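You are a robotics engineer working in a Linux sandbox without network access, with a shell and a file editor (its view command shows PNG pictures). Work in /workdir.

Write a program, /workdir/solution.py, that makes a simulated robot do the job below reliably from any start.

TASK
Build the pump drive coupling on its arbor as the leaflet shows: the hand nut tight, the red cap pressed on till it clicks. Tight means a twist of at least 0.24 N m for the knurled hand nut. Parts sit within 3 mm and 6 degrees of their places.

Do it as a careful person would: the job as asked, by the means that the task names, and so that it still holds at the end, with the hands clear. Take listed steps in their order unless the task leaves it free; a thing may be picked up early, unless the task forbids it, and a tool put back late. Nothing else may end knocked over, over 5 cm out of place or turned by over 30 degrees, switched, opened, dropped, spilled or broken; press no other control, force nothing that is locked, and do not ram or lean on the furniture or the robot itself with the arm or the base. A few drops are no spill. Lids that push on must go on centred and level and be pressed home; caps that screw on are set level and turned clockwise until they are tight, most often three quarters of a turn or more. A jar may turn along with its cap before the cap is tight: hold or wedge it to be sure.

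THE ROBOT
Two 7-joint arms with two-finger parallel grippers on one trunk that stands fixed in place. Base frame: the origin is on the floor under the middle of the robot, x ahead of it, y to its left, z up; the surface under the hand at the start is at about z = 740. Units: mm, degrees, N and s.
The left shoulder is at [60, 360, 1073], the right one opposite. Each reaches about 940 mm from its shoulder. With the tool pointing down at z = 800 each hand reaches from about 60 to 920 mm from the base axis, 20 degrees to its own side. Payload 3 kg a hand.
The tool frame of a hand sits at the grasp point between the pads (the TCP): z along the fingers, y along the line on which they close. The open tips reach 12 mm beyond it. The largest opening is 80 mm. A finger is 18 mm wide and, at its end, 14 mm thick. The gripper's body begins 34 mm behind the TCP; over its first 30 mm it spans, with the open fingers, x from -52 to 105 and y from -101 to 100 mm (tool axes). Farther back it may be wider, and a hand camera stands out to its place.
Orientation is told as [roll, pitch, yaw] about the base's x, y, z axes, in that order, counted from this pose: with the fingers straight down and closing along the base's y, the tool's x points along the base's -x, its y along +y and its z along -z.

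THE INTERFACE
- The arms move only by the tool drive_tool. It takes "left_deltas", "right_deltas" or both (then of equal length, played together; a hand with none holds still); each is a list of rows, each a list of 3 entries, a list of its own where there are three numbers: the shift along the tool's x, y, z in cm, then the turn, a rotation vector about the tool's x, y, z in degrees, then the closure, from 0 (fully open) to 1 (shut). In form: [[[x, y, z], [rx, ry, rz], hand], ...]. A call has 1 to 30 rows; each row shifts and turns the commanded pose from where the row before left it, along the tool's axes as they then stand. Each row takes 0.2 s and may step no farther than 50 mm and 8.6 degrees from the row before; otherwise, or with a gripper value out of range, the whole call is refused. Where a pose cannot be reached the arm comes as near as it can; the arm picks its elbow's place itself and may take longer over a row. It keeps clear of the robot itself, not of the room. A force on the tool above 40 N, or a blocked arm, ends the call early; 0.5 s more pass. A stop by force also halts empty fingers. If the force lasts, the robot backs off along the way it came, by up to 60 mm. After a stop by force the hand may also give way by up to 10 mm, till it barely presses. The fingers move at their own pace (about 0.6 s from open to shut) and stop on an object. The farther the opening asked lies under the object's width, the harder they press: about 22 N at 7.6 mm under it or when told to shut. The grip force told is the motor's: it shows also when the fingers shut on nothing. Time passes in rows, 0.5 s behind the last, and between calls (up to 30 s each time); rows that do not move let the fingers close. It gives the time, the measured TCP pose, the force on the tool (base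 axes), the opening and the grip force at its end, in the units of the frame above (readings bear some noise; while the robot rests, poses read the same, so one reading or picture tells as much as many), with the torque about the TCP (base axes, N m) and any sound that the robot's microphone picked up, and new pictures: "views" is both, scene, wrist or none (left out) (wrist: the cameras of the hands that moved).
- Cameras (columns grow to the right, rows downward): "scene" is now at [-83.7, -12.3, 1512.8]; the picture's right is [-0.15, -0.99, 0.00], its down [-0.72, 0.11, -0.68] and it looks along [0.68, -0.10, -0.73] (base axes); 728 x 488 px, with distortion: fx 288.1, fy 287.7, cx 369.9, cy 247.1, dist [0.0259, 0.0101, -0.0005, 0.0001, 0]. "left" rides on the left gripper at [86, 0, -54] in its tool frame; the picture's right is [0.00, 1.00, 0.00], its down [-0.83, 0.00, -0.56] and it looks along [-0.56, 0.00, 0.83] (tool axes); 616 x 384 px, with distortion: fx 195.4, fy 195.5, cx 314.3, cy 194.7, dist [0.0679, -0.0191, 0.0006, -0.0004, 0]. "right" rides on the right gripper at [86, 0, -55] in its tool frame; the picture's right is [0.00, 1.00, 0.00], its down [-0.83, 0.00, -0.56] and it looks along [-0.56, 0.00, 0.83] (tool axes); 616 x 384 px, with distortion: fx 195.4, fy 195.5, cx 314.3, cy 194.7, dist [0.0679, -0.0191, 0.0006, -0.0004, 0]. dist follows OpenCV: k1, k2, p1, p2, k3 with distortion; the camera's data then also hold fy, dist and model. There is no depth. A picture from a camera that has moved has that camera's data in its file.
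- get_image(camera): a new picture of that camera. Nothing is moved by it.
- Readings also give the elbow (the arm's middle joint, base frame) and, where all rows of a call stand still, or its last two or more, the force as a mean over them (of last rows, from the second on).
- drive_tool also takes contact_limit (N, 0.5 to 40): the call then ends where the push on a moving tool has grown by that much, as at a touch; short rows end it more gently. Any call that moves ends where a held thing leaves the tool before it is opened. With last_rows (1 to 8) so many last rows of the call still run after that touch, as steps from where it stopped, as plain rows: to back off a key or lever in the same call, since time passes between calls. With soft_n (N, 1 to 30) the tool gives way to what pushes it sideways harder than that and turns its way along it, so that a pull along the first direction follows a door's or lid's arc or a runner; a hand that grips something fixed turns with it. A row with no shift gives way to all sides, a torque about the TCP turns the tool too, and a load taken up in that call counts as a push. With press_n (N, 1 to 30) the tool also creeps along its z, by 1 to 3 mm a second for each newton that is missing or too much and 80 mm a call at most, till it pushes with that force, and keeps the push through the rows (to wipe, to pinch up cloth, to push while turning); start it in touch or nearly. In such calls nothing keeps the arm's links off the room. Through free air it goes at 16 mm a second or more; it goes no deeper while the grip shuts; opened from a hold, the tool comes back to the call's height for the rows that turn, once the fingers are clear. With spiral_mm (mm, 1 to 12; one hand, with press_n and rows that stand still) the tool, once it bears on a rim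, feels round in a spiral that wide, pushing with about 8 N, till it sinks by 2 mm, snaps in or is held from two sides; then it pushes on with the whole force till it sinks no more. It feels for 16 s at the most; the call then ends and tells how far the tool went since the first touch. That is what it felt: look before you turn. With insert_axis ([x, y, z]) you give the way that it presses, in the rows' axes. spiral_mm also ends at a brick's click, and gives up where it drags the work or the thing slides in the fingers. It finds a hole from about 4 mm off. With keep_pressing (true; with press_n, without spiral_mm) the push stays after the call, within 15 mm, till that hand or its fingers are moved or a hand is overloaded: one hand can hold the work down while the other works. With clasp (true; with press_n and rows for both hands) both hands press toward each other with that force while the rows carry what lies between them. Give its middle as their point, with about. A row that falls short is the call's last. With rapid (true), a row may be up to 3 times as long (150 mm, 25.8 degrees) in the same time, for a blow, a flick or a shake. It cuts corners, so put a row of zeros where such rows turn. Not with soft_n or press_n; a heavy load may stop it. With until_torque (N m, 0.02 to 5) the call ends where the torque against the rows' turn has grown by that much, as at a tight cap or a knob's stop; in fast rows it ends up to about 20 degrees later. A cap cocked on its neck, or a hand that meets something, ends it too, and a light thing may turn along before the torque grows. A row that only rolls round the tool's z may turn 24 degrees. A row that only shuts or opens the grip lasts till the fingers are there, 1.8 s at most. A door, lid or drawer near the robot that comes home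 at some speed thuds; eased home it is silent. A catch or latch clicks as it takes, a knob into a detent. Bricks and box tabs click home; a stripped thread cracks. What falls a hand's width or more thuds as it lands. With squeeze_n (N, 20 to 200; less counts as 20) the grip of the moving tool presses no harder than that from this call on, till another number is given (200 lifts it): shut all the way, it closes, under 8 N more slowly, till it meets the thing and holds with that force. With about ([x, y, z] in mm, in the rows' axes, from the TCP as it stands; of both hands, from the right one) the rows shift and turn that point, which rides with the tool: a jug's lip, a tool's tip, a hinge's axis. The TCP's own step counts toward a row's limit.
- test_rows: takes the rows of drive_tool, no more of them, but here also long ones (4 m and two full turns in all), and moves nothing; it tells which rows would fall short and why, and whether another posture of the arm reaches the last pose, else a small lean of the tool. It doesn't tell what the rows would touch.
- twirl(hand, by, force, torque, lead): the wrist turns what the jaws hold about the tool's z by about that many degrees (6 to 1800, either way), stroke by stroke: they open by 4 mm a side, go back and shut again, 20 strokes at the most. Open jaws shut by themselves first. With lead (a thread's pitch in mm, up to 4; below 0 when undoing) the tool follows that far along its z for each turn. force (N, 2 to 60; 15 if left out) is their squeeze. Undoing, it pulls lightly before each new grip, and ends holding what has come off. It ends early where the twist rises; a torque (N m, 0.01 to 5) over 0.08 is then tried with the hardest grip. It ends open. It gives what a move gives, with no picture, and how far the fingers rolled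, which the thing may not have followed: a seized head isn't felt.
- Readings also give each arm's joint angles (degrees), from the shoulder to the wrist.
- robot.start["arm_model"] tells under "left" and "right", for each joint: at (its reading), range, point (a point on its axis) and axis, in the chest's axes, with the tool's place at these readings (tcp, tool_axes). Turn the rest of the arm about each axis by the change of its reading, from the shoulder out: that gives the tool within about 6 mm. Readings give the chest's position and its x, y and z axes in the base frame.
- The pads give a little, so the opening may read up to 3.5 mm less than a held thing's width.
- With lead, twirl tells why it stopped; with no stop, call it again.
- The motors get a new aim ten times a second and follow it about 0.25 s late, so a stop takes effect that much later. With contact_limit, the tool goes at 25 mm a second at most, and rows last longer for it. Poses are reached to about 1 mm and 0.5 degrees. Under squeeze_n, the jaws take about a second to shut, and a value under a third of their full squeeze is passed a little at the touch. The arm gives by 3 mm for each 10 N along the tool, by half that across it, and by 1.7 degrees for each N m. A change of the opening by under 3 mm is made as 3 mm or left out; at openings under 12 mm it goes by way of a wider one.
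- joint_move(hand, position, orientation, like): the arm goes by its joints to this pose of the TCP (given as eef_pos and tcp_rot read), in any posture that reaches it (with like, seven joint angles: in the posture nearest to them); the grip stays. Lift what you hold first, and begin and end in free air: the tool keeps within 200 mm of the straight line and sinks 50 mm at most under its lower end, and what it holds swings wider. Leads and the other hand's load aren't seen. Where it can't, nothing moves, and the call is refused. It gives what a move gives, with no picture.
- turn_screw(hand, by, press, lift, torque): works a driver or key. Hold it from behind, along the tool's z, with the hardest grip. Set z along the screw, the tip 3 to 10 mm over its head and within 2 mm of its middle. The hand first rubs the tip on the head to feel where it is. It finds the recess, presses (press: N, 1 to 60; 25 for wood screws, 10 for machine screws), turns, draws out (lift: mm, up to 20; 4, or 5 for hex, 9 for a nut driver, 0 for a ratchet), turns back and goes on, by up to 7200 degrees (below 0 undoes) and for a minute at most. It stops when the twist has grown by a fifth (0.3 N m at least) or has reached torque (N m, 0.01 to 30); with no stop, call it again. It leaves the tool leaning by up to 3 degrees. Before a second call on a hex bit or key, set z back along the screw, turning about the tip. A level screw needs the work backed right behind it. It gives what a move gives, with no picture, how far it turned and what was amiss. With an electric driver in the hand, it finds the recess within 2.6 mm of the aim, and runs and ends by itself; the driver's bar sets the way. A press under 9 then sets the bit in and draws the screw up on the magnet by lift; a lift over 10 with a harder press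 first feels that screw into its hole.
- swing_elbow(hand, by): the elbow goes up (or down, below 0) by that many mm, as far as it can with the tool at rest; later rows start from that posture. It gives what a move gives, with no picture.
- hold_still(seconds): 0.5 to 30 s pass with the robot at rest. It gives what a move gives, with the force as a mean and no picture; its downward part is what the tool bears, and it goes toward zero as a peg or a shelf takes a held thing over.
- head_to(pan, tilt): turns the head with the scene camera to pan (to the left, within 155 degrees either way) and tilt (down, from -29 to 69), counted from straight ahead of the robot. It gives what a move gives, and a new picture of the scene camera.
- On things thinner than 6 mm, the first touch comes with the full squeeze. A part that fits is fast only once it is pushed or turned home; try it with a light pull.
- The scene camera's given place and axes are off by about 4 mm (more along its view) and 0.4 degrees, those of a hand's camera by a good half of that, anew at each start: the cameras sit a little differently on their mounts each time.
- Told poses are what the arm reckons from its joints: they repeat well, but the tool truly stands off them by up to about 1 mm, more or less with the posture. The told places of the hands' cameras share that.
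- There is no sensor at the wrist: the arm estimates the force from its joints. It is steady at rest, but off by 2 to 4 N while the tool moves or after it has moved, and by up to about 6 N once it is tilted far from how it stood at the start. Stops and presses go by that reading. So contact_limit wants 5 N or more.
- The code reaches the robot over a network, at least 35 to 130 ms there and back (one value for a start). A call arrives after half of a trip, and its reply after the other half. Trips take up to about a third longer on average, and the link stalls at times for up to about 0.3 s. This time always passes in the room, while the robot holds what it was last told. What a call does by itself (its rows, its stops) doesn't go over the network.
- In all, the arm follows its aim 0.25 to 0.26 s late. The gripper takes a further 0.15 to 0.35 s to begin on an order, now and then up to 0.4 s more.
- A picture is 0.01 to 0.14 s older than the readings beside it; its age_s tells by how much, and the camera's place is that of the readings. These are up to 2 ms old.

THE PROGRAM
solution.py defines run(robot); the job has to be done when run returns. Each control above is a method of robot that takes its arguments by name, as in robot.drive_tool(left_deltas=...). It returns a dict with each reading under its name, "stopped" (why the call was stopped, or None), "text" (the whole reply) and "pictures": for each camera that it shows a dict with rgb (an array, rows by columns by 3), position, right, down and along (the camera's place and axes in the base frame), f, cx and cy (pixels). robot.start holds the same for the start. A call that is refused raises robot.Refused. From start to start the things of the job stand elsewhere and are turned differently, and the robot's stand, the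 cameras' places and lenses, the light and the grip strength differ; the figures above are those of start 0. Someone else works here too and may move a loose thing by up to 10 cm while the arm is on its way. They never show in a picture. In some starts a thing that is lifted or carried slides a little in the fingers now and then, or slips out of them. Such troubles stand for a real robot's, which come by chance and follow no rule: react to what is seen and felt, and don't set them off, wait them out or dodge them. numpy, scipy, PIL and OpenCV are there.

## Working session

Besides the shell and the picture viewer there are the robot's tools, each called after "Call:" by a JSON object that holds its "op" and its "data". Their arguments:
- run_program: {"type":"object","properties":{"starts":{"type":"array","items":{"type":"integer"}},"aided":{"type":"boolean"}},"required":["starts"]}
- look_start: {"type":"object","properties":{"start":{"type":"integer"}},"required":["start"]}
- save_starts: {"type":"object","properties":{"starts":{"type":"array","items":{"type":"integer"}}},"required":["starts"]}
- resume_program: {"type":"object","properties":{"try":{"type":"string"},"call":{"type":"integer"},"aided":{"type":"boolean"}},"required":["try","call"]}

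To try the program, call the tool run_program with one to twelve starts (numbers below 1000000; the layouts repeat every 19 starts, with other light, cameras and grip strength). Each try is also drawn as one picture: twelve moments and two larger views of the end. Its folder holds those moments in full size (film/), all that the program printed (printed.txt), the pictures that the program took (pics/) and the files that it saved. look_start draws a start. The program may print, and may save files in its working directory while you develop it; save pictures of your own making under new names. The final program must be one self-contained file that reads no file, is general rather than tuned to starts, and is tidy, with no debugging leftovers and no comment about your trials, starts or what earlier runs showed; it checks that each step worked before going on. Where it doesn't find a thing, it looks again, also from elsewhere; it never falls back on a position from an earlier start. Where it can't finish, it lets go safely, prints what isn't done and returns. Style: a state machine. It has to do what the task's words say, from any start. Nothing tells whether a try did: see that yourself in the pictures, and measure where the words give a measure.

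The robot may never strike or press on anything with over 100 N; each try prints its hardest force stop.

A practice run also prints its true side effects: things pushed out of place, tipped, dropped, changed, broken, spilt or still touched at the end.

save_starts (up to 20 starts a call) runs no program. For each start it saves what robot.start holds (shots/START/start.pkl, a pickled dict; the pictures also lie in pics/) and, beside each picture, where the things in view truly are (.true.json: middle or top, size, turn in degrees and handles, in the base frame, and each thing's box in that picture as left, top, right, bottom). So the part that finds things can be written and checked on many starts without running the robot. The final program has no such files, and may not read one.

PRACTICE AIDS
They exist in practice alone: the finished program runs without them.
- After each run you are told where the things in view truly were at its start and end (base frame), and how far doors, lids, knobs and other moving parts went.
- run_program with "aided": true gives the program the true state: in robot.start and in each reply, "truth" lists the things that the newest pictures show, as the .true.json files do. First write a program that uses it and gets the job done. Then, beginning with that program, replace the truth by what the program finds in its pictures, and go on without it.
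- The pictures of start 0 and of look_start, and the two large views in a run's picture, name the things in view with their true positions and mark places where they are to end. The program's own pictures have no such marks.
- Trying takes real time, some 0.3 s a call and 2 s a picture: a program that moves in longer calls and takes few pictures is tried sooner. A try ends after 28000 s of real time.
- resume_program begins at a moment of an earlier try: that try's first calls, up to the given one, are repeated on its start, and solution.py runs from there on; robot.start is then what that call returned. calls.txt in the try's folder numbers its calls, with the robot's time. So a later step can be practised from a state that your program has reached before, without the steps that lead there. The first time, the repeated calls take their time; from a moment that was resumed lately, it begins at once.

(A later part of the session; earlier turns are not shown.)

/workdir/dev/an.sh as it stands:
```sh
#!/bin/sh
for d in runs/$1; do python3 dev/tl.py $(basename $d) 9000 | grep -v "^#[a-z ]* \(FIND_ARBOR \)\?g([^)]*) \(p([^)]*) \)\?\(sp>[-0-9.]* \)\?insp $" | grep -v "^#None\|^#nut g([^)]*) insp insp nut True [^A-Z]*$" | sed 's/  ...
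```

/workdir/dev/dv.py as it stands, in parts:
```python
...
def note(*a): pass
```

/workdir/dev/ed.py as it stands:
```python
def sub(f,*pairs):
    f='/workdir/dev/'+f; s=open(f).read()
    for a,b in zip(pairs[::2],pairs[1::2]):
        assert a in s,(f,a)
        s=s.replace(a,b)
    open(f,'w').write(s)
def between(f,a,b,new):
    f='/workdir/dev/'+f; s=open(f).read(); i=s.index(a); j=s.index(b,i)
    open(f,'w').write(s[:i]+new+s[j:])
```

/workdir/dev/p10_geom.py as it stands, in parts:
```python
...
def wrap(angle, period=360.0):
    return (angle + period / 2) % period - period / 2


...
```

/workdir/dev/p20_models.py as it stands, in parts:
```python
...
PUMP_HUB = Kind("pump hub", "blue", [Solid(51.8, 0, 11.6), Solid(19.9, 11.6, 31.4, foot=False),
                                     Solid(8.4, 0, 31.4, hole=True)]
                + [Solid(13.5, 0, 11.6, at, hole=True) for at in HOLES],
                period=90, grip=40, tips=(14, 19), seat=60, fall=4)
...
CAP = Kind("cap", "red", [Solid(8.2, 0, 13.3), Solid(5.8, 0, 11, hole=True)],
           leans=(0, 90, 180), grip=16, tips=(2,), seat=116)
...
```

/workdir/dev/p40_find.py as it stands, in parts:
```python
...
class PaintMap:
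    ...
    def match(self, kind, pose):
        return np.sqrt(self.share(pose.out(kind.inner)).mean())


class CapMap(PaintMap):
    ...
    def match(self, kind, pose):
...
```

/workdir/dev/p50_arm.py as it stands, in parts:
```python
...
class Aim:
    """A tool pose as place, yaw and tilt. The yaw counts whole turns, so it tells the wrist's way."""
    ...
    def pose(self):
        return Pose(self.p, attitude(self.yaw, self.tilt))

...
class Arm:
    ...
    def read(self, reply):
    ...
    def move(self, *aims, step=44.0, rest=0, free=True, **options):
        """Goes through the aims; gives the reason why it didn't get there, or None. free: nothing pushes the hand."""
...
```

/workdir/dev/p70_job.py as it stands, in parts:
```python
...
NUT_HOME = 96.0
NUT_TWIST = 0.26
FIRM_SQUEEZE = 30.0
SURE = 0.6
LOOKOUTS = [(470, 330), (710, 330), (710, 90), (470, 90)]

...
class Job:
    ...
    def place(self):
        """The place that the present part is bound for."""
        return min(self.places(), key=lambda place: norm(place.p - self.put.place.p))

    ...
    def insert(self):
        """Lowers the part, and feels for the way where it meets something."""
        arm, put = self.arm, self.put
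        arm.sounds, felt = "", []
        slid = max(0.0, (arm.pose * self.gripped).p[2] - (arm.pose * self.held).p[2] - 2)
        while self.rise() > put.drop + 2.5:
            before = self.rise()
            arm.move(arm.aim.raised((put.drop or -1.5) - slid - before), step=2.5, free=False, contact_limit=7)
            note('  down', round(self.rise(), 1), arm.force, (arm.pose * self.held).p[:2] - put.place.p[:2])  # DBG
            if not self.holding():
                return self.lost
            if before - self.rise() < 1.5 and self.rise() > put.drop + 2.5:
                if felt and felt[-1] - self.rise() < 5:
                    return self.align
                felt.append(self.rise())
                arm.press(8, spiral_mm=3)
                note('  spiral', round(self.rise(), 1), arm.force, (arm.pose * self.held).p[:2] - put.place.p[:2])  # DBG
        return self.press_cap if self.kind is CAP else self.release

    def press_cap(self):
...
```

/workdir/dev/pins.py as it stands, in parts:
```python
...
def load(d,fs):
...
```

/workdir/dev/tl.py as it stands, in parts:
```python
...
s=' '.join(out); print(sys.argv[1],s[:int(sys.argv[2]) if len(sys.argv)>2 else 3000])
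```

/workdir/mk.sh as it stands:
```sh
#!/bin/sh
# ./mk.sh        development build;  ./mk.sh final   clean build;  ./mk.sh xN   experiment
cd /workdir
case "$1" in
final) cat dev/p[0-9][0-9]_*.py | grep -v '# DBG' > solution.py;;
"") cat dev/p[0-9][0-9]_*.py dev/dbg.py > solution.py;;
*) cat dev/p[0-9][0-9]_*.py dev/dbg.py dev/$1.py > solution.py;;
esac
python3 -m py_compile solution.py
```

Call:
{"op": "run_program", "data": {"starts": [72,73,74,75,76,77,78,79,80,81,82,83], "aided": true}}

```text
start 72: the program ran to its end; ended at 817 s after 363 calls; force stops 0; side effects: none; picture: runs/038_start72/film.png
truly, at the start (base frame, mm): drive pin middle [792.0, 210.0, 762.0], turned 116.0 degrees; coupling bush middle [946.0, -374.0, 757.0], turned 55.0 degrees; drive pin middle [599.0, 58.0, 762.0], turned 175.0 degrees; coupling bush middle [772.0, -88.0, 757.0], turned -95.0 degrees; drive pin middle [658.0, 36.0, 762.0], turned 34.0 degrees; coupling bush middle [782.0, -398.0, 757.0], turned 39.0 degrees; drive pin middle [621.0, 210.0, 762.0], turned 173.0 degrees; coupling bush middle [633.0, -304.0, 757.0], turned -100.0 degrees; square-bore drive hub middle [430.0, 45.0, 753.0], turned -76.0 degrees; spacer collar middle [427.0, 156.0, 745.0], turned -160.0 degrees; pump-side hub middle [487.0, -281.0, 756.0], turned -149.0 degrees; thrust washer middle [578.0, -458.0, 754.0], turned -85.0 degrees; knurled hand nut middle [760.0, -160.0, 748.0], turned -105.0 degrees; thread guard cap middle [783.0, 139.0, 747.0], turned -88.0 degrees; inlet dust cap middle [565.0, 460.0, 748.0], turned -90.0 degrees; inlet dust cap middle [625.0, 460.0, 748.0], turned -90.0 degrees
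truly, at the end (base frame, mm): drive pin middle [609.0, -89.0, 788.0], turned 75.0 degrees; coupling bush middle [608.0, -141.0, 793.0], turned 120.0 degrees; drive pin middle [661.0, -89.0, 788.0], turned 97.0 degrees; coupling bush middle [609.0, -88.0, 793.0], turned -121.0 degrees; drive pin middle [661.0, -142.0, 788.0], turned -126.0 degrees; coupling bush middle [661.0, -142.0, 793.0], turned -90.0 degrees; coupling bush middle [661.0, -89.0, 793.0], turned -120.0 degrees; square-bore drive hub middle [635.0, -115.0, 777.0], turned -90.0 degrees; pump-side hub middle [635.0, -115.0, 816.0], turned -91.0 degrees; thrust washer middle [635.0, -116.0, 834.0], turned 10.0 degrees; knurled hand nut middle [635.0, -115.0, 844.0], turned -106.0 degrees; thread guard cap middle [635.0, -115.0, 863.0], turned -68.0 degrees
The coupling is built.

start 73: the program ran to its end; ended at 865 s after 382 calls; force stops 0; side effects: none; picture: runs/038_start73/film.png
truly, at the start (base frame, mm): drive pin middle [723.0, 279.0, 762.0], turned -76.0 degrees; coupling bush middle [756.0, -73.0, 757.0], turned 10.0 degrees; drive pin middle [542.0, 52.0, 762.0], turned -79.0 degrees; coupling bush middle [655.0, -90.0, 757.0], turned -90.0 degrees; drive pin middle [792.0, 38.0, 762.0], turned 155.0 degrees; coupling bush middle [759.0, -293.0, 757.0], turned 180.0 degrees; drive pin middle [597.0, 378.0, 762.0], turned -100.0 degrees; coupling bush middle [820.0, -138.0, 757.0], turned -127.0 degrees; square-bore drive hub middle [634.0, 275.0, 753.0], turned 92.0 degrees; spacer collar middle [503.0, 398.0, 745.0], turned 159.0 degrees; pump-side hub middle [555.0, -107.0, 756.0], turned -118.0 degrees; thrust washer middle [674.0, -199.0, 754.0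], turned -103.0 degrees; knurled hand nut middle [755.0, -213.0, 748.0], turned 140.0 degrees; thread guard cap middle [837.0, 338.0, 747.0], turned -104.0 degrees; washer stand middle [674.0, -199.0, 746.0], turned -103.0 degrees
truly, at the end (base frame, mm): drive pin middle [711.0, 111.0, 788.0], turned 5.0 degrees; coupling bush middle [659.0, 112.0, 793.0], turned 8.0 degrees; drive pin middle [659.0, 59.0, 788.0], turned -147.0 degrees; coupling bush middle [711.0, 111.0, 793.0], turned 109.0 degrees; drive pin middle [659.0, 112.0, 788.0], turned 116.0 degrees; coupling bush middle [711.0, 59.0, 793.0], turned 24.0 degrees; coupling bush middle [659.0, 60.0, 793.0], turned -92.0 degrees; square-bore drive hub middle [685.0, 86.0, 777.0], turned 90.0 degrees; pump-side hub middle [685.0, 85.0, 816.0], turned -91.0 degrees; thrust washer middle [685.0, 85.0, 834.0], turned 12.0 degrees; knurled hand nut middle [685.0, 85.0, 844.0], turned 117.0 degrees; thread guard cap middle [685.0, 85.0, 863.0], turned -168.0 degrees
The bush could not be taken where it was seen; looking again.
The coupling is built.

start 74: the program ran to its end; ended at 894 s after 396 calls; force stops 0; side effects: none; picture: runs/038_start74/film.png
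truly, at the start (base frame, mm): drive pin middle [638.0, 253.0, 762.0], turned 82.0 degrees; coupling bush middle [685.0, -204.0, 757.0], turned -152.0 degrees; drive pin middle [720.0, -44.0, 762.0], turned 178.0 degrees; coupling bush middle [777.0, -192.0, 757.0], turned -64.0 degrees; drive pin middle [763.0, 58.0, 762.0], turned 113.0 degrees; coupling bush middle [456.0, 131.0, 757.0], turned 170.0 degrees; drive pin middle [752.0, 125.0, 762.0], turned 115.0 degrees; coupling bush middle [764.0, -352.0, 757.0], turned 166.0 degrees; square-bore drive hub middle [376.0, 245.0, 753.0], turned 165.0 degrees; spacer collar middle [798.0, 336.0, 745.0], turned -65.0 degrees; pump-side hub middle [617.0, -72.0, 756.0], turned 11.0 degrees; thrust washer middle [536.0, -203.0, 754.0], turned -123.0 degrees; knurled hand nut middle [834.0, -305.0, 748.0], turned -22.0 degrees; thread guard cap middle [767.0, 182.0, 747.0], turned -9.0 degrees; washer stand middle [536.0, -203.0, 746.0], turned -123.0 degrees; pin rack middle [725.0, 340.0, 750.0], turned -90.0 degrees
truly, at the end (base frame, mm): coupling bush middle [661.0, 59.0, 793.0], turned 96.0 degrees; drive pin middle [609.0, 112.0, 788.0], turned 136.0 degrees; coupling bush middle [609.0, 59.0, 793.0], turned -13.0 degrees; drive pin middle [608.0, 59.0, 788.0], turned 112.0 degrees; coupling bush middle [661.0, 111.0, 793.0], turned 2.0 degrees; drive pin middle [661.0, 111.0, 788.0], turned -78.0 degrees; coupling bush middle [608.0, 112.0, 793.0], turned -150.0 degrees; square-bore drive hub middle [635.0, 85.0, 777.0], turned 90.0 degrees; pump-side hub middle [635.0, 85.0, 816.0], turned 89.0 degrees; thrust washer middle [635.0, 85.0, 834.0], turned -169.0 degrees; knurled hand nut middle [635.0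, 85.0, 844.0], turned -65.0 degrees; thread guard cap middle [635.0, 85.0, 863.0], turned -74.0 degrees
The bush has slipped out of the fingers; looking for it.
The coupling is built.

start 75: the program ran to its end; ended at 821 s after 354 calls; force stops 0; side effects: none; picture: runs/038_start75/film.png
truly, at the start (base frame, mm): drive pin middle [770.0, 66.0, 762.0], turned 137.0 degrees; coupling bush middle [696.0, -172.0, 757.0], turned 147.0 degrees; drive pin middle [506.0, 301.0, 762.0], turned -44.0 degrees; coupling bush middle [760.0, -360.0, 757.0], turned -108.0 degrees; drive pin middle [728.0, 237.0, 762.0], turned 58.0 degrees; coupling bush middle [762.0, 26.0, 757.0], turned -179.0 degrees; drive pin middle [632.0, -104.0, 762.0], turned -107.0 degrees; coupling bush middle [886.0, -396.0, 757.0], turned 5.0 degrees; square-bore drive hub middle [889.0, 323.0, 753.0], turned 85.0 degrees; spacer collar middle [660.0, 318.0, 745.0], turned 88.0 degrees; pump-side hub middle [420.0, -174.0, 756.0], turned -118.0 degrees; thrust washer middle [668.0, -283.0, 754.0], turned -121.0 degrees; knurled hand nut middle [539.0, -206.0, 748.0], turned -96.0 degrees; thread guard cap middle [717.0, 326.0, 747.0], turned -114.0 degrees; washer stand middle [668.0, -283.0, 746.0], turned -121.0 degrees; pin rack middle [775.0, 240.0, 750.0], turned -90.0 degrees
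truly, at the end (base frame, mm): drive pin middle [659.0, 11.0, 788.0], turned 57.0 degrees; coupling bush middle [711.0, -42.0, 793.0], turned 28.0 degrees; drive pin middle [712.0, 11.0, 788.0], turned 67.0 degrees; coupling bush middle [712.0, 10.0, 793.0], turned -128.0 degrees; drive pin middle [659.0, -41.0, 788.0], turned -61.0 degrees; coupling bush middle [659.0, -41.0, 793.0], turned -144.0 degrees; coupling bush middle [659.0, 12.0, 793.0], turned -61.0 degrees; square-bore drive hub middle [685.0, -15.0, 777.0], turned 89.0 degrees; pump-side hub middle [685.0, -15.0, 816.0], turned -92.0 degrees; thrust washer middle [685.0, -15.0, 834.0], turned 9.0 degrees; knurled hand nut middle [685.0, -15.0, 844.0], turned -165.0 degrees; thread guard cap middle [685.0, -15.0, 863.0], turned -146.0 degrees
The coupling is built.

start 76: the program ran to its end; ended at 863 s after 388 calls; force stops 0; side effects: none; picture: runs/038_start76/film.png
truly, at the start (base frame, mm): drive pin middle [761.0, -117.0, 762.0], turned -132.0 degrees; coupling bush middle [554.0, -218.0, 757.0], turned 105.0 degrees; drive pin middle [662.0, 15.0, 762.0], turned -90.0 degrees; coupling bush middle [749.0, -57.0, 757.0], turned 65.0 degrees; drive pin middle [627.0, 174.0, 762.0], turned -58.0 degrees; coupling bush middle [827.0, -422.0, 757.0], turned -90.0 degrees; drive pin middle [464.0, -89.0, 762.0], turned -160.0 degrees; coupling bush middle [486.0, -396.0, 757.0], turned -148.0 degrees; square-bore drive hub middle [557.0, 62.0, 753.0], turned 66.0 degrees; spacer collar middle [639.0, 235.0, 745.0], turned 168.0 degrees; pump-side hub middle [682.0, -440.0, 756.0], turned -179.0 degrees; thrust washer middle [642.0, -346.0, 754.0], turned -85.0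 degrees; knurled hand nut middle [660.0, -275.0, 748.0], turned 8.0 degrees; thread guard cap middle [786.0, 229.0, 747.0], turned -105.0 degrees; washer stand middle [642.0, -346.0, 746.0], turned -85.0 degrees; pin rack middle [725.0, 140.0, 750.0], turned -90.0 degrees
truly, at the end (base frame, mm): drive pin middle [609.0, -141.0, 788.0], turned -73.0 degrees; coupling bush middle [661.0, -141.0, 793.0], turned 15.0 degrees; coupling bush middle [609.0, -89.0, 793.0], turned -164.0 degrees; drive pin middle [609.0, -89.0, 788.0], turned 150.0 degrees; coupling bush middle [609.0, -141.0, 793.0], turned 64.0 degrees; drive pin middle [661.0, -89.0, 788.0], turned 151.0 degrees; coupling bush middle [661.0, -89.0, 793.0], turned -124.0 degrees; square-bore drive hub middle [635.0, -115.0, 777.0], turned 0.0 degrees; pump-side hub middle [635.0, -115.0, 816.0], turned 179.0 degrees; thrust washer middle [635.0, -116.0, 834.0], turned -18.0 degrees; knurled hand nut middle [635.0, -115.0, 844.0], turned -42.0 degrees; thread guard cap middle [635.0, -115.0, 863.0], turned 179.0 degrees
The pin could not be taken where it was seen; looking again.
The coupling is built.

start 77: the program ran to its end; ended at 1039 s after 458 calls; force stops 0; side effects: none; picture: runs/038_start77/film.png
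truly, at the start (base frame, mm): drive pin middle [668.0, 287.0, 762.0], turned 124.0 degrees; coupling bush middle [602.0, -383.0, 757.0], turned 82.0 degrees; drive pin middle [727.0, 101.0, 762.0], turned 77.0 degrees; coupling bush middle [765.0, 42.0, 757.0], turned 19.0 degrees; drive pin middle [391.0, 250.0, 762.0], turned 34.0 degrees; coupling bush middle [596.0, -103.0, 757.0], turned 10.0 degrees; drive pin middle [797.0, 278.0, 762.0], turned -138.0 degrees; coupling bush middle [720.0, -79.0, 757.0], turned -109.0 degrees; square-bore drive hub middle [523.0, 192.0, 753.0], turned -150.0 degrees; spacer collar middle [514.0, -18.0, 745.0], turned -149.0 degrees; pump-side hub middle [713.0, -210.0, 756.0], turned 161.0 degrees; thrust washer middle [487.0, -248.0, 754.0], turned -95.0 degrees; knurled hand nut middle [494.0, -135.0, 748.0], turned -141.0 degrees; thread guard cap middle [626.0, 215.0, 747.0], turned -179.0 degrees; washer stand middle [487.0, -248.0, 746.0], turned -95.0 degrees; pin rack middle [725.0, 290.0, 750.0], turned -90.0 degrees
truly, at the end (base frame, mm): drive pin middle [661.0, 61.0, 788.0], turned -156.0 degrees; coupling bush middle [609.0, 61.0, 793.0], turned 177.0 degrees; drive pin middle [609.0, 61.0, 788.0], turned 16.0 degrees; coupling bush middle [661.0, 62.0, 793.0], turned -135.0 degrees; coupling bush middle [661.0, 9.0, 793.0], turned -90.0 degrees; drive pin middle [609.0, 9.0, 788.0], turned -125.0 degrees; coupling bush middle [609.0, 9.0, 793.0], turned -34.0 degrees; square-bore drive hub middle [635.0, 35.0, 777.0], turned -180.0 degrees; pump-side hub middle [635.0, 35.0, 816.0], turned 179.0 degrees; thrust washer middle [635.0, 35.0, 834.0], turned 19.0 degrees; knurled hand nut middle [635.0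, 35.0, 844.0], turned 169.0 degrees; thread guard cap middle [635.0, 35.0, 863.0], turned 161.0 degrees
The pin could not be taken where it was seen; looking again.
The bush has slipped out of the fingers; looking for it.
The nut has slipped out of the fingers; looking for it.
The coupling is built.

start 78: the program ran to its end; ended at 1238 s after 523 calls; force stops 0; side effects: none; picture: runs/038_start78/film.png
truly, at the start (base frame, mm): drive pin middle [757.0, 47.0, 762.0], turned 89.0 degrees; coupling bush middle [680.0, -341.0, 757.0], turned -133.0 degrees; drive pin middle [756.0, 13.0, 762.0], turned -37.0 degrees; coupling bush middle [573.0, -290.0, 757.0], turned -111.0 degrees; drive pin middle [570.0, 137.0, 762.0], turned 133.0 degrees; coupling bush middle [789.0, -252.0, 757.0], turned 0.0 degrees; drive pin middle [788.0, 124.0, 762.0], turned -86.0 degrees; coupling bush middle [783.0, -379.0, 757.0], turned -70.0 degrees; square-bore drive hub middle [836.0, 267.0, 753.0], turned -60.0 degrees; spacer collar middle [590.0, 83.0, 745.0], turned -165.0 degrees; pump-side hub middle [428.0, -91.0, 756.0], turned -134.0 degrees; thrust washer middle [501.0, -370.0, 754.0], turned -60.0 degrees; knurled hand nut middle [658.0, -278.0, 748.0], turned 156.0 degrees; thread guard cap middle [454.0, 85.0, 747.0], turned 34.0 degrees; washer stand middle [501.0, -370.0, 746.0], turned -60.0 degrees; pin rack middle [725.0, 190.0, 750.0], turned -90.0 degrees
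truly, at the end (base frame, mm): drive pin middle [610.0, -37.0, 788.0], turned 51.0 degrees; coupling bush middle [663.0, -40.0, 793.0], turned -176.0 degrees; coupling bush middle [659.0, -92.0, 793.0], turned 147.0 degrees; coupling bush middle [607.0, -89.0, 793.0], turned 164.0 degrees; coupling bush middle [611.0, -37.0, 793.0], turned -53.0 degrees; square-bore drive hub middle [635.0, -65.0, 777.0], turned 89.0 degrees; pump-side hub middle [635.0, -65.0, 816.0], turned -95.0 degrees; thrust washer middle [635.0, -65.0, 834.0], turned 9.0 degrees; knurled hand nut middle [635.0, -65.0, 844.0], turned 104.0 degrees; thread guard cap middle [635.0, -65.0, 863.0], turned 20.0 degrees
The collar has slipped out of the fingers; looking for it.
The pin has slipped out of the fingers; looking for it.
The coupling is built.

start 79: the program ran to its end; ended at 980 s after 441 calls; force stops 0; side effects: none; picture: runs/038_start79/film.png
truly, at the start (base frame, mm): drive pin middle [632.0, 62.0, 762.0], turned -21.0 degrees; coupling bush middle [772.0, -165.0, 757.0], turned -131.0 degrees; drive pin middle [701.0, 61.0, 762.0], turned -102.0 degrees; coupling bush middle [708.0, -291.0, 757.0], turned 6.0 degrees; drive pin middle [574.0, 355.0, 762.0], turned 177.0 degrees; coupling bush middle [795.0, -344.0, 757.0], turned 18.0 degrees; drive pin middle [631.0, 100.0, 762.0], turned 66.0 degrees; coupling bush middle [791.0, -412.0, 757.0], turned -135.0 degrees; square-bore drive hub middle [524.0, 29.0, 753.0], turned 54.0 degrees; spacer collar middle [543.0, 244.0, 745.0], turned 135.0 degrees; pump-side hub middle [515.0, -211.0, 756.0], turned -157.0 degrees; thrust washer middle [702.0, -420.0, 754.0], turned -76.0 degrees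; knurled hand nut middle [743.0, -228.0, 748.0], turned 120.0 degrees; thread guard cap middle [665.0, 132.0, 747.0], turned -151.0 degrees; washer stand middle [702.0, -420.0, 746.0], turned -76.0 degrees; pin rack middle [775.0, 190.0, 750.0], turned -90.0 degrees
truly, at the end (base frame, mm): drive pin middle [660.0, -92.0, 788.0], turned -23.0 degrees; coupling bush middle [660.0, -92.0, 793.0], turned -61.0 degrees; coupling bush middle [712.0, -90.0, 793.0], turned -85.0 degrees; drive pin middle [658.0, -40.0, 788.0], turned -57.0 degrees; coupling bush middle [658.0, -40.0, 793.0], turned 45.0 degrees; drive pin middle [710.0, -38.0, 788.0], turned 15.0 degrees; coupling bush middle [711.0, -38.0, 793.0], turned -169.0 degrees; square-bore drive hub middle [685.0, -65.0, 777.0], turned 2.0 degrees; pump-side hub middle [685.0, -65.0, 816.0], turned -89.0 degrees; thrust washer middle [685.0, -65.0, 834.0], turned 11.0 degrees; knurled hand nut middle [685.0, -65.0, 844.0], turned 58.0 degrees; thread guard cap middle [685.0, -65.0, 863.0], turned -146.0 degrees
The pin has slipped out of the fingers; looking for it.
The pin has slipped out of the fingers; looking for it.
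The coupling is built.

start 80: the program ran to its end; ended at 937 s after 426 calls; force stops 0; side effects: none; picture: runs/038_start80/film.png
truly, at the start (base frame, mm): drive pin middle [719.0, 180.0, 762.0], turned -37.0 degrees; coupling bush middle [572.0, -118.0, 757.0], turned -76.0 degrees; drive pin middle [750.0, 131.0, 762.0], turned 53.0 degrees; coupling bush middle [539.0, -266.0, 757.0], turned 163.0 degrees; drive pin middle [658.0, 387.0, 762.0], turned 76.0 degrees; coupling bush middle [757.0, 24.0, 757.0], turned 164.0 degrees; drive pin middle [504.0, 196.0, 762.0], turned 38.0 degrees; coupling bush middle [673.0, -108.0, 757.0], turned -180.0 degrees; square-bore drive hub middle [424.0, 341.0, 753.0], turned 13.0 degrees; spacer collar middle [664.0, 475.0, 745.0], turned 152.0 degrees; pump-side hub middle [449.0, 70.0, 756.0], turned 163.0 degrees; thrust washer middle [649.0, -250.0, 754.0], turned -92.0 degrees; knurled hand nut middle [499.0, -75.0, 748.0], turned 156.0 degrees; thread guard cap middle [668.0, 344.0, 747.0], turned 13.0 degrees; pin rack middle [725.0, 340.0, 750.0], turned -90.0 degrees; washer stand middle [649.0, -250.0, 746.0], turned -92.0 degrees
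truly, at the end (base frame, mm): drive pin middle [609.0, 59.0, 788.0], turned -88.0 degrees; coupling bush middle [662.0, 60.0, 793.0], turned -16.0 degrees; drive pin middle [608.0, 111.0, 788.0], turned -122.0 degrees; coupling bush middle [608.0, 111.0, 793.0], turned -122.0 degrees; drive pin middle [661.0, 112.0, 788.0], turned 146.0 degrees; coupling bush middle [609.0, 59.0, 793.0], turned -167.0 degrees; coupling bush middle [661.0, 112.0, 793.0], turned 20.0 degrees; square-bore drive hub middle [635.0, 85.0, 777.0], turned 1.0 degrees; pump-side hub middle [635.0, 85.0, 816.0], turned -179.0 degrees; thrust washer middle [635.0, 85.0, 834.0], turned 12.0 degrees; knurled hand nut middle [635.0, 85.0, 844.0], turned 76.0 degrees; thread guard cap middle [635.0, 85.0, 863.0], turned -44.0 degrees
The collar has slipped out of the fingers; looking for it.
The pump hub has slipped out of the fingers; looking for it.
The coupling is built.

start 81: the program ran to its end; ended at 842 s after 367 calls; force stops 0; side effects: none; picture: runs/038_start81/film.png
truly, at the start (base frame, mm): drive pin middle [679.0, 366.0, 762.0], turned -130.0 degrees; coupling bush middle [741.0, -248.0, 757.0], turned -156.0 degrees; drive pin middle [740.0, 118.0, 762.0], turned 80.0 degrees; coupling bush middle [783.0, -197.0, 757.0], turned -94.0 degrees; drive pin middle [745.0, -123.0, 762.0], turned 57.0 degrees; coupling bush middle [633.0, -435.0, 757.0], turned 70.0 degrees; drive pin middle [745.0, -41.0, 762.0], turned 15.0 degrees; coupling bush middle [737.0, -411.0, 757.0], turned -102.0 degrees; square-bore drive hub middle [577.0, 214.0, 753.0], turned 35.0 degrees; spacer collar middle [524.0, -41.0, 745.0], turned 164.0 degrees; pump-side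 hub middle [616.0, -214.0, 756.0], turned 163.0 degrees; thrust washer middle [582.0, -361.0, 754.0], turned -92.0 degrees; knurled hand nut middle [461.0, -113.0, 748.0], turned 132.0 degrees; thread guard cap middle [759.0, 56.0, 747.0], turned -173.0 degrees; pin rack middle [725.0, 240.0, 750.0], turned -90.0 degrees; washer stand middle [582.0, -361.0, 746.0], turned -92.0 degrees
truly, at the end (base frame, mm): drive pin middle [662.0, 10.0, 788.0], turned -60.0 degrees; coupling bush middle [610.0, 12.0, 793.0], turned -66.0 degrees; drive pin middle [608.0, -40.0, 788.0], turned 78.0 degrees; coupling bush middle [608.0, -40.0, 793.0], turned -105.0 degrees; coupling bush middle [660.0, -42.0, 793.0], turned -18.0 degrees; drive pin middle [609.0, 12.0, 788.0], turned 15.0 degrees; coupling bush middle [662.0, 10.0, 793.0], turned -83.0 degrees; square-bore drive hub middle [635.0, -15.0, 777.0], turned -1.0 degrees; pump-side hub middle [635.0, -15.0, 816.0], turned 177.0 degrees; thrust washer middle [635.0, -15.0, 834.0], turned 11.0 degrees; knurled hand nut middle [635.0, -15.0, 844.0], turned 45.0 degrees; thread guard cap middle [635.0, -15.0, 863.0], turned 123.0 degrees
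The coupling is built.

start 82: the program ran to its end; ended at 829 s after 368 calls; force stops 0; side effects: none; picture: runs/038_start82/film.png
truly, at the start (base frame, mm): drive pin middle [650.0, 279.0, 762.0], turned -104.0 degrees; coupling bush middle [543.0, 19.0, 757.0], turned 41.0 degrees; drive pin middle [765.0, 6.0, 762.0], turned 105.0 degrees; coupling bush middle [531.0, -52.0, 757.0], turned -46.0 degrees; drive pin middle [822.0, 208.0, 762.0], turned -9.0 degrees; coupling bush middle [711.0, -275.0, 757.0], turned 63.0 degrees; drive pin middle [490.0, -62.0, 762.0], turned -140.0 degrees; coupling bush middle [804.0, -374.0, 757.0], turned 0.0 degrees; square-bore drive hub middle [614.0, 135.0, 753.0], turned -87.0 degrees; spacer collar middle [482.0, 1.0, 745.0], turned 98.0 degrees; pump-side hub middle [575.0, -215.0, 756.0], turned 72.0 degrees; thrust washer middle [545.0, -347.0, 754.0], turned -73.0 degrees; knurled hand nut middle [752.0, -196.0, 748.0], turned -91.0 degrees; thread guard cap middle [578.0, 232.0, 747.0], turned -81.0 degrees; washer stand middle [545.0, -347.0, 746.0], turned -73.0 degrees
truly, at the end (base frame, mm): drive pin middle [608.0, -91.0, 788.0], turned -174.0 degrees; coupling bush middle [610.0, -38.0, 793.0], turned 36.0 degrees; coupling bush middle [608.0, -91.0, 793.0], turned -31.0 degrees; drive pin middle [609.0, -38.0, 788.0], turned -37.0 degrees; coupling bush middle [662.0, -40.0, 793.0], turned 42.0 degrees; drive pin middle [662.0, -39.0, 788.0], turned -124.0 degrees; coupling bush middle [660.0, -92.0, 793.0], turned -130.0 degrees; square-bore drive hub middle [635.0, -65.0, 777.0], turned 89.0 degrees; pump-side hub middle [635.0, -65.0, 816.0], turned 87.0 degrees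; thrust washer middle [635.0, -64.0, 834.0], turned 12.0 degrees; knurled hand nut middle [635.0, -65.0, 844.0], turned -89.0 degrees; thread guard cap middle [635.0, -65.0, 863.0], turned -95.0 degrees
The coupling is built.

start 83: the program ran to its end; ended at 797 s after 353 calls; force stops 0; side effects: none; picture: runs/038_start83/film.png
truly, at the start (base frame, mm): drive pin middle [393.0, 161.0, 762.0], turned -109.0 degrees; coupling bush middle [789.0, 30.0, 757.0], turned -129.0 degrees; drive pin middle [589.0, 428.0, 762.0], turned 77.0 degrees; coupling bush middle [667.0, -320.0, 757.0], turned 83.0 degrees; drive pin middle [726.0, 101.0, 762.0], turned 99.0 degrees; coupling bush middle [681.0, -18.0, 757.0], turned -78.0 degrees; drive pin middle [776.0, 74.0, 762.0], turned -6.0 degrees; coupling bush middle [634.0, -107.0, 757.0], turned 52.0 degrees; square-bore drive hub middle [570.0, 298.0, 753.0], turned 83.0 degrees; spacer collar middle [459.0, 131.0, 745.0], turned 80.0 degrees; pump-side hub middle [525.0, -106.0, 756.0], turned -117.0 degrees; thrust washer middle [516.0, -246.0, 754.0], turned -100.0 degrees; knurled hand nut middle [641.0, -212.0, 748.0], turned -54.0 degrees; thread guard cap middle [773.0, 271.0, 747.0], turned -136.0 degrees; washer stand middle [516.0, -246.0, 746.0], turned -100.0 degrees
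truly, at the end (base frame, mm): drive pin middle [661.0, 112.0, 788.0], turned 1.0 degrees; coupling bush middle [661.0, 112.0, 793.0], turned 64.0 degrees; coupling bush middle [609.0, 111.0, 793.0], turned 166.0 degrees; drive pin middle [608.0, 59.0, 788.0], turned 129.0 degrees; coupling bush middle [609.0, 59.0, 793.0], turned -112.0 degrees; drive pin middle [609.0, 112.0, 788.0], turned -176.0 degrees; coupling bush middle [661.0, 59.0, 793.0], turned 150.0 degrees; square-bore drive hub middle [635.0, 86.0, 777.0], turned 0.0 degrees; pump-side hub middle [635.0, 85.0, 816.0], turned 0.0 degrees; thrust washer middle [635.0, 85.0, 834.0], turned 34.0 degrees; knurled hand nut middle [635.0, 85.0, 844.0], turned -98.0 degrees; thread guard cap middle [635.0, 85.0, 863.0], turned 166.0 degrees
The coupling is built.
```

```bash
cd /workdir; cat > dev/y1.py <<'E'
import glob,pickle,sys,re,os
import numpy as np
def w(a,p=90): return (a+p/2)%p-p/2
for pat in sys.argv[1:]:
  for d in sorted(glob.glob('runs/'+pat)):
    log=open(d+'/log.txt').read()
    ay=re.findall(r'calib \[.*?\] (\S+)',log)
    seq=[]
    st=None; states={}
    for l in log.split('\n'):
        if l.startswith('STATE'): st=l[6:].rsplit(' ',1)[0]
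        m=re.match(r'   pic (\d+)',l)
        if m: states[int(m[1])]=st
    last=None
    for f in sorted(glob.glob(d+'/v*.pkl')):
        n=int(os.path.basename(f)[1:4]); s=states.get(n,'')
        if not s.startswith(('inspect','tighten')): continue
        T=pickle.load(open(f,'rb'))['truth'] or []
        dh=[t for t in T if t['name'].startswith('square')]; ph=[t for t in T if t['name'].startswith('pump-side') and t['centre'][2]>800]
        if dh:
            cur=(round(w(dh[0]['yaw'])), round(w(ph[0]['yaw'])) if ph else None)
            if cur!=last: seq.append(f"{s.split(' ',1)[1] if s.startswith('insp') else 'T'}:{cur[0]}"+(f"/{cur[1]}" if ph else '')); last=cur
    print(d[5:],ay,' '.join(seq))
E
python3 dev/y1.py '038*' '037*' '035*'; dev/an.sh '038_start78' 600
```

```text
038_start72 ['0.06', '-0.0'] drive hub:0 pin:-1 bush:0 pump hub:0/-1
038_start73 ['0.04', '-0.06'] drive hub:1 pin:0 pin:-1 bush:0 pump hub:0/0 T:0/-1
038_start74 ['0.39', '0.25'] drive hub:1 bush:0 pump hub:0/0 T:0/-1
038_start75 ['-0.1', '-0.08'] drive hub:0 pin:-1 bush:0 pump hub:0/0 T:-1/-2
038_start76 ['-0.21', '-0.34'] drive hub:0 pump hub:0/0 T:0/-1
038_start77 ['0.14', '-0.05'] drive hub:0 pin:1 bush:0 pump hub:0/0 T:0/-1
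038_start78 ['0.05', '-0.09'] drive hub:0 bush:-2 bush:-1 pump hub:-1/-1 T:-1/-3 T:-1/-4 T:-1/-5
038_start79 ['-0.11', '0.02'] drive hub:1 pin:2 pump hub:2/2 T:2/1
038_start80 ['-0.08', '-0.07'] drive hub:1 pump hub:1/1
038_start81 ['0.16', '-0.05'] drive hub:0 pin:-1 pump hub:-1/-1 T:-1/-3
038_start82 ['0.09', '0.21'] drive hub:-1 pin:0 pin:-2 bush:0 bush:-1 pump hub:-1/-2 T:-1/-3
038_start83 ['-0.24', '-0.19'] drive hub:-1 pin:0 pump hub:0/0
037_start63 ['0.2', '-0.18'] drive hub:0 pin:-2 bush:-1 bush:0 pump hub:0/-1 T:0/-2
037_start65 ['-0.05', '-0.09'] drive hub:1 pin:0 pump hub:0/0 T:0/-1
037_start66 ['-0.07', '0.02'] drive hub:0 pin:1 pin:0 bush:1 pump hub:1/1 T:0/0
037_start70 ['-0.05', '0.01'] drive hub:0 pin:1 pin:0 bush:1 pump hub:1/1 T:0/-1
035_start50 ['-0.05', '0.0'] drive hub:0 pin:-1 pin:-2 pump hub:-2/-2 T:-2/-4
035_start51 ['0.0', '0.18'] drive hub:-1 pin:0 pin:-1 pin:0 bush:-2 bush:-1 bush:0 pump hub:0/-1 T:0/-2
035_start52 ['-0.05', '0.15'] drive hub:1 bush:2 bush:1 bush:-1 pump hub:-1/0
035_start53 ['0.16', '-0.14'] drive hub:0 pin:1 pin:0 bush:1 bush:0 pump hub:0/-1 T:0/-2
035_start54 ['-0.06', '-0.1'] drive hub:-1 pin:0 bush:1 bush:0 pump hub:0/0 T:0/-1 T:0/-2
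035_start55 ['0.2', '0.29'] drive hub:0 pin:1 pin:0 bush:1 pump hub:1/1 T:0/-1 T:0/-3
035_start56 ['-0.04', '-0.03'] drive hub:0 pin:-1 pin:-2 bush:-1 bush:-2 pump hub:-2/-2 T:-2/-3
035_start57 ['-0.13', '-0.14'] drive hub:0 pin:-2 pin:0 pump hub:0/-1 T:-1/-3
035_start58 ['0.09', '-0.15'] drive hub:0 bush:-1 bush:0 pump hub:0/0 T:0/-1
035_start59 ['-0.15', '-0.07'] drive hub:-1 pin:0 pin:-1 pin:-2 bush:0 bush:-1 pump hub:-1/-1 T:-1/-3
035_start60 ['-0.02', '-0.26'] drive hub:0 pin:1 pin:0 pump hub:0/1 T:0/0
035_start61 ['-0.06', '-0.21'] drive hub:2 pump hub:2/2 T:2/1
038_start78 
#collar g(l y-100 t0 c14) drop LOST SURVEY g(l y-40 t0 c14) insp 
#pin g(l y-120 t15 c21) drop RECOVER LOST SURVEY s(0.76 e3 t90) T(pin [747, 25, 746] 90) g(r y150 t15 c18) sp>-1.8 insp 
#pin STUDY st(l90 0.69 e[-0.1 0.1 -0.1] t90) g(l y-128 t0 c86) STAGE set down [529.17 216.38 752.52] -17.02 -0.1 STUDY st(l90 0.7 e[-0.2 -3.3 -0.1] t90) g(r y162 t45 c18) close(0.74 e[-3.2, -3.4, -0.1]) p(t-45) insp 
#bush g(r y100 t15 c9) insp(z-1.87 s0.76 n33 t[0.0]) 
#nut g(r y50 t0 c1) insp insp nut False [0. 0.04 96.2] 0.82 err [-1.5 0.8 0.5] tilt 0 insp nut False [0.41 -0.49 95.94] 0.75 err [-1.3 -0.2 0.2] tilt 0 insp nut True [0.14 -0.1 96.26] 0.77 err [-1.2 0.4 0.3] tilt 0 
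```

```bash
cd /workdir; grep -A400 "STATE screw" runs/038_start78/log.txt | grep -v "pic\|register" | cut -c1-200 | head -60; python3 dev/y1.py '033*' '032*' '031*' '030*' '029*' '028*' 2>/dev/null | sed 's/\[.*\] drive hub.*pump hub:/ /' | awk '{printf "%s; ", $0} END{print ""}'
```

```text
STATE screw nut 805.8
  stroke 220.0 106.75 34.2 [8.1 1.  0.7] [-0.2   0.    0.02]
  stroke 220.0 105.68 34.2 [3.3 0.5 1.9] [ 0.02  0.08 -0.04]
  stroke 220.0 104.62 34.2 [ 4.1 -0.3  0.9] [-0.06  0.1   0.07]
  stroke 220.0 103.55 34.2 [ 0.4 -0.2  0.9] [-0.16  0.1   0.1 ]
  stroke 220.0 102.48 34.2 [1.  1.3 1.9] [-0.15 -0.01  0.11]
  stroke 220.0 101.41 34.2 [-0.6 -0.8  2. ] [-0.01 -0.04  0.02]
  stroke 220.0 100.34 35.0 [ 3.2 -2.8  2. ] [-0.08  0.05  0.06]
  stroke 220.0 99.27 35.0 [ 4.8 -2.6  0.9] [-0.07  0.08 -0.11]
  stroke 220.0 98.2 34.2 [3.  0.  1.8] [ 0.02 -0.14  0.13]
  stroke 220.0 97.13 35.0 [3.1 0.4 1.5] [-0.1  -0.1   0.09]
STATE tighten nut 976.8
  stroke 150.0 96.25 34.7 [-0.6 -0.1  0.7] [-0.01 -0.04 -0.04]
  stroke 150.0 96.25 34.7 [-2.6 -0.4  0.8] [ 0.02 -0.17  0.01]
  stroke 150.0 96.25 34.7 [-0.5  0.5  2.1] [-0.14 -0.15 -0.11]
  stroke 150.0 96.25 35.0 [-0.4  1.   0.6] [-0.04  0.06  0.07]
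   [435] stopped in row 6 (right hand): the torque grew by the amount asked; the commanded pose is now the measured one
  stroke 27.16 96.25 34.7 [-0.9 -1.3  1.2] [-0.24 -0.06  0.1 ]
   [439] stopped in row 9 (right hand): the torque grew by the amount asked; the commanded pose is now the measured one
  stroke 56.96 96.25 34.7 [-1.3 -0.5  2.1] [-0.11 -0.08 -0.01]
  inspect [0.   0.04 0.2 ] 0.0 0.82 72 err [-1.5  0.8  0.5] tilt 0
  nut False [ 0.    0.04 96.2 ] 0.82 err [-1.5  0.8  0.5] tilt 0
STATE tighten nut 1071.8
  stroke 150.0 96.25 35.0 [-1.1 -1.5  1.6] [ 0.16 -0.04  0.  ]
  stroke 150.0 96.25 35.0 [-2.5 -1.5  1.6] [-0.19 -0.13  0.05]
  stroke 150.0 96.25 35.0 [-1.1 -1.7  0. ] [-0.06 -0.11  0.12]
  stroke 150.0 96.25 35.0 [-1.8  0.8  0.8] [-0.21 -0.23  0.18]
   [474] stopped in row 9 (right hand): the torque grew by the amount asked; the commanded pose is now the measured one
  stroke 58.06 96.25 34.2 [-0.4  0.5  1.2] [-0.13 -0.07  0.03]
  inspect [ 0.41 -0.49 -0.06] 0.0 0.75 77 err [-1.3 -0.2  0.2] tilt 0
  nut False [ 0.41 -0.49 95.94] 0.75 err [-1.3 -0.2  0.2] tilt 0
STATE tighten nut 1137.2
  stroke 150.0 96.25 35.3 [ 0.4 -0.9  0.4] [-0.26 -0.04  0.09]
  stroke 150.0 96.25 35.3 [-1.8 -0.2  1.6] [-0.18 -0.11 -0.03]
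  stroke 150.0 96.25 35.3 [-0.7 -0.3  1.1] [-0.1  -0.19  0.04]
  stroke 150.0 96.25 35.3 [ 0.8 -0.2 -0.5] [0.04 0.1  0.2 ]
   [496] stopped in row 2 (right hand): the torque grew by the amount asked; the commanded pose is now the measured one
  stroke -0.14 96.25 34.2 [ 1.5 -1.6  2. ] [-0.01  0.38  0.22]
   [500] stopped in row 2 (right hand): the torque grew by the amount asked; the commanded pose is now the measured one
  stroke 0.05 96.25 34.2 [ 0.7 -1.6  3.1] [-0.13  0.28  0.27]
  inspect [ 0.14 -0.1   0.26] 0.0 0.77 77 err [-1.2  0.4  0.3] tilt 0
  nut True [ 0.14 -0.1  96.26] 0.77 err [-1.2  0.4  0.3] tilt 0
STATE choose cap 1201.7
  grasp right [453.91  85.24 754.  ] 90.0 0 o 38.0 tip 2 0.0 0 0 sk 0.0 cost 4.64 q3 16.2
STATE approach cap 1201.7
   nb cap [-1.36 -0.51  0.  ] 0.84 31
  close [ 0.2  -0.06  0.02] 0.0 0.87 53 err [-1.3 -0.3 -0.3] tilt 0
STATE grip cap 1208.1
  width 15.7 held [ 0.33  0.   13.98]
STATE carry cap 1213.0
  put 75 0.0 0.0 cost 3.42
STATE align cap 1217.2
  inhand [-3.33  1.44  2.52] -0.01 0.64 45 err [-1.6 -3.1  2.6] tilt 0
STATE insert cap 1221.3
   [517] stopped in row 7 (right hand): F changed by as much as was asked; ..
  down 14.2 [-0.6 -0.9  1.7] [ 0.21 -0.02]
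   [518] stopped in row 3 (right hand): F changed by as much as was asked; ..
  down 14.1 [-0.7 -1.2  2.2] [0.21 0.08]
   [519] the right tool went since the first touch: [-1.2, -2.7, -11.7] | heard: snap | stopped in row 5 (right hand): it sank and bears again, or is held from two sides; the commanded pose is now the
  spiral 2.3 [ 0.  -1.4  3.6] [-0.81 -2.25]
033_start38  0/-1 T:-1/-2; 032_start34  0/1 T:0/0; 032_start38 ['0.13', '-0.1'] drive hub:0; 032_start40  -1/-1 T:-1/-2; 032_start41  1/2 T:1/1; 032_start46  -1/-2 T:-1/-3; 032_start47  0/0 T:0/-1; 031_start38  0/-1 T:0/-2; 031_start39  0/0 T:0/-1; 031_start40  -1/-1 T:-1/-3; 031_start41  -2/0 T:-2/-2; 031_start42  0/0 T:0/-1; 031_start43  0/1 T:0/0; 031_start44  -1/-1; 031_start45  0/0 T:-1/-2; 031_start46  0/-1 T:0/-2; 031_start47 ['0.2', '0.04'] drive hub:0; 031_start48  0/0 T:0/-1 T:0/-2; 031_start49  0/-2; 
```

```bash
cd /workdir/dev; PYTHONPATH=. python3 - <<'E'
from ed import *
sub('p70_job.py',
'''        return self.press_cap if self.kind is CAP else self.release
''',
'''        return {CAP: self.press_cap, PUMP_HUB: self.take_up_play}.get(self.kind, self.release)

    def take_up_play(self):
        """Turns the pump hub back through its play on the bushes, since the nut will drag it clockwise."""
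        aim = self.arm.aim
        back = np.clip(wrap(self.arbor.pose.yaw + NUT_DRAG - self.put.place.yaw, 90), 0, PUMP_HUB_PLAY)
        self.arm.move(Aim(aim.p, aim.yaw + back, aim.tilt), rest=2, free=False)
        note('  play', back, self.arm.force, self.arm.torque)  # DBG
        return self.release
''',
'''NUT_TWIST = 0.26
''','''NUT_TWIST = 0.26
NUT_DRAG = 2.0
PUMP_HUB_PLAY = 2.5
''')
E
cd ..; ./mk.sh
```

```text
(no output)
```

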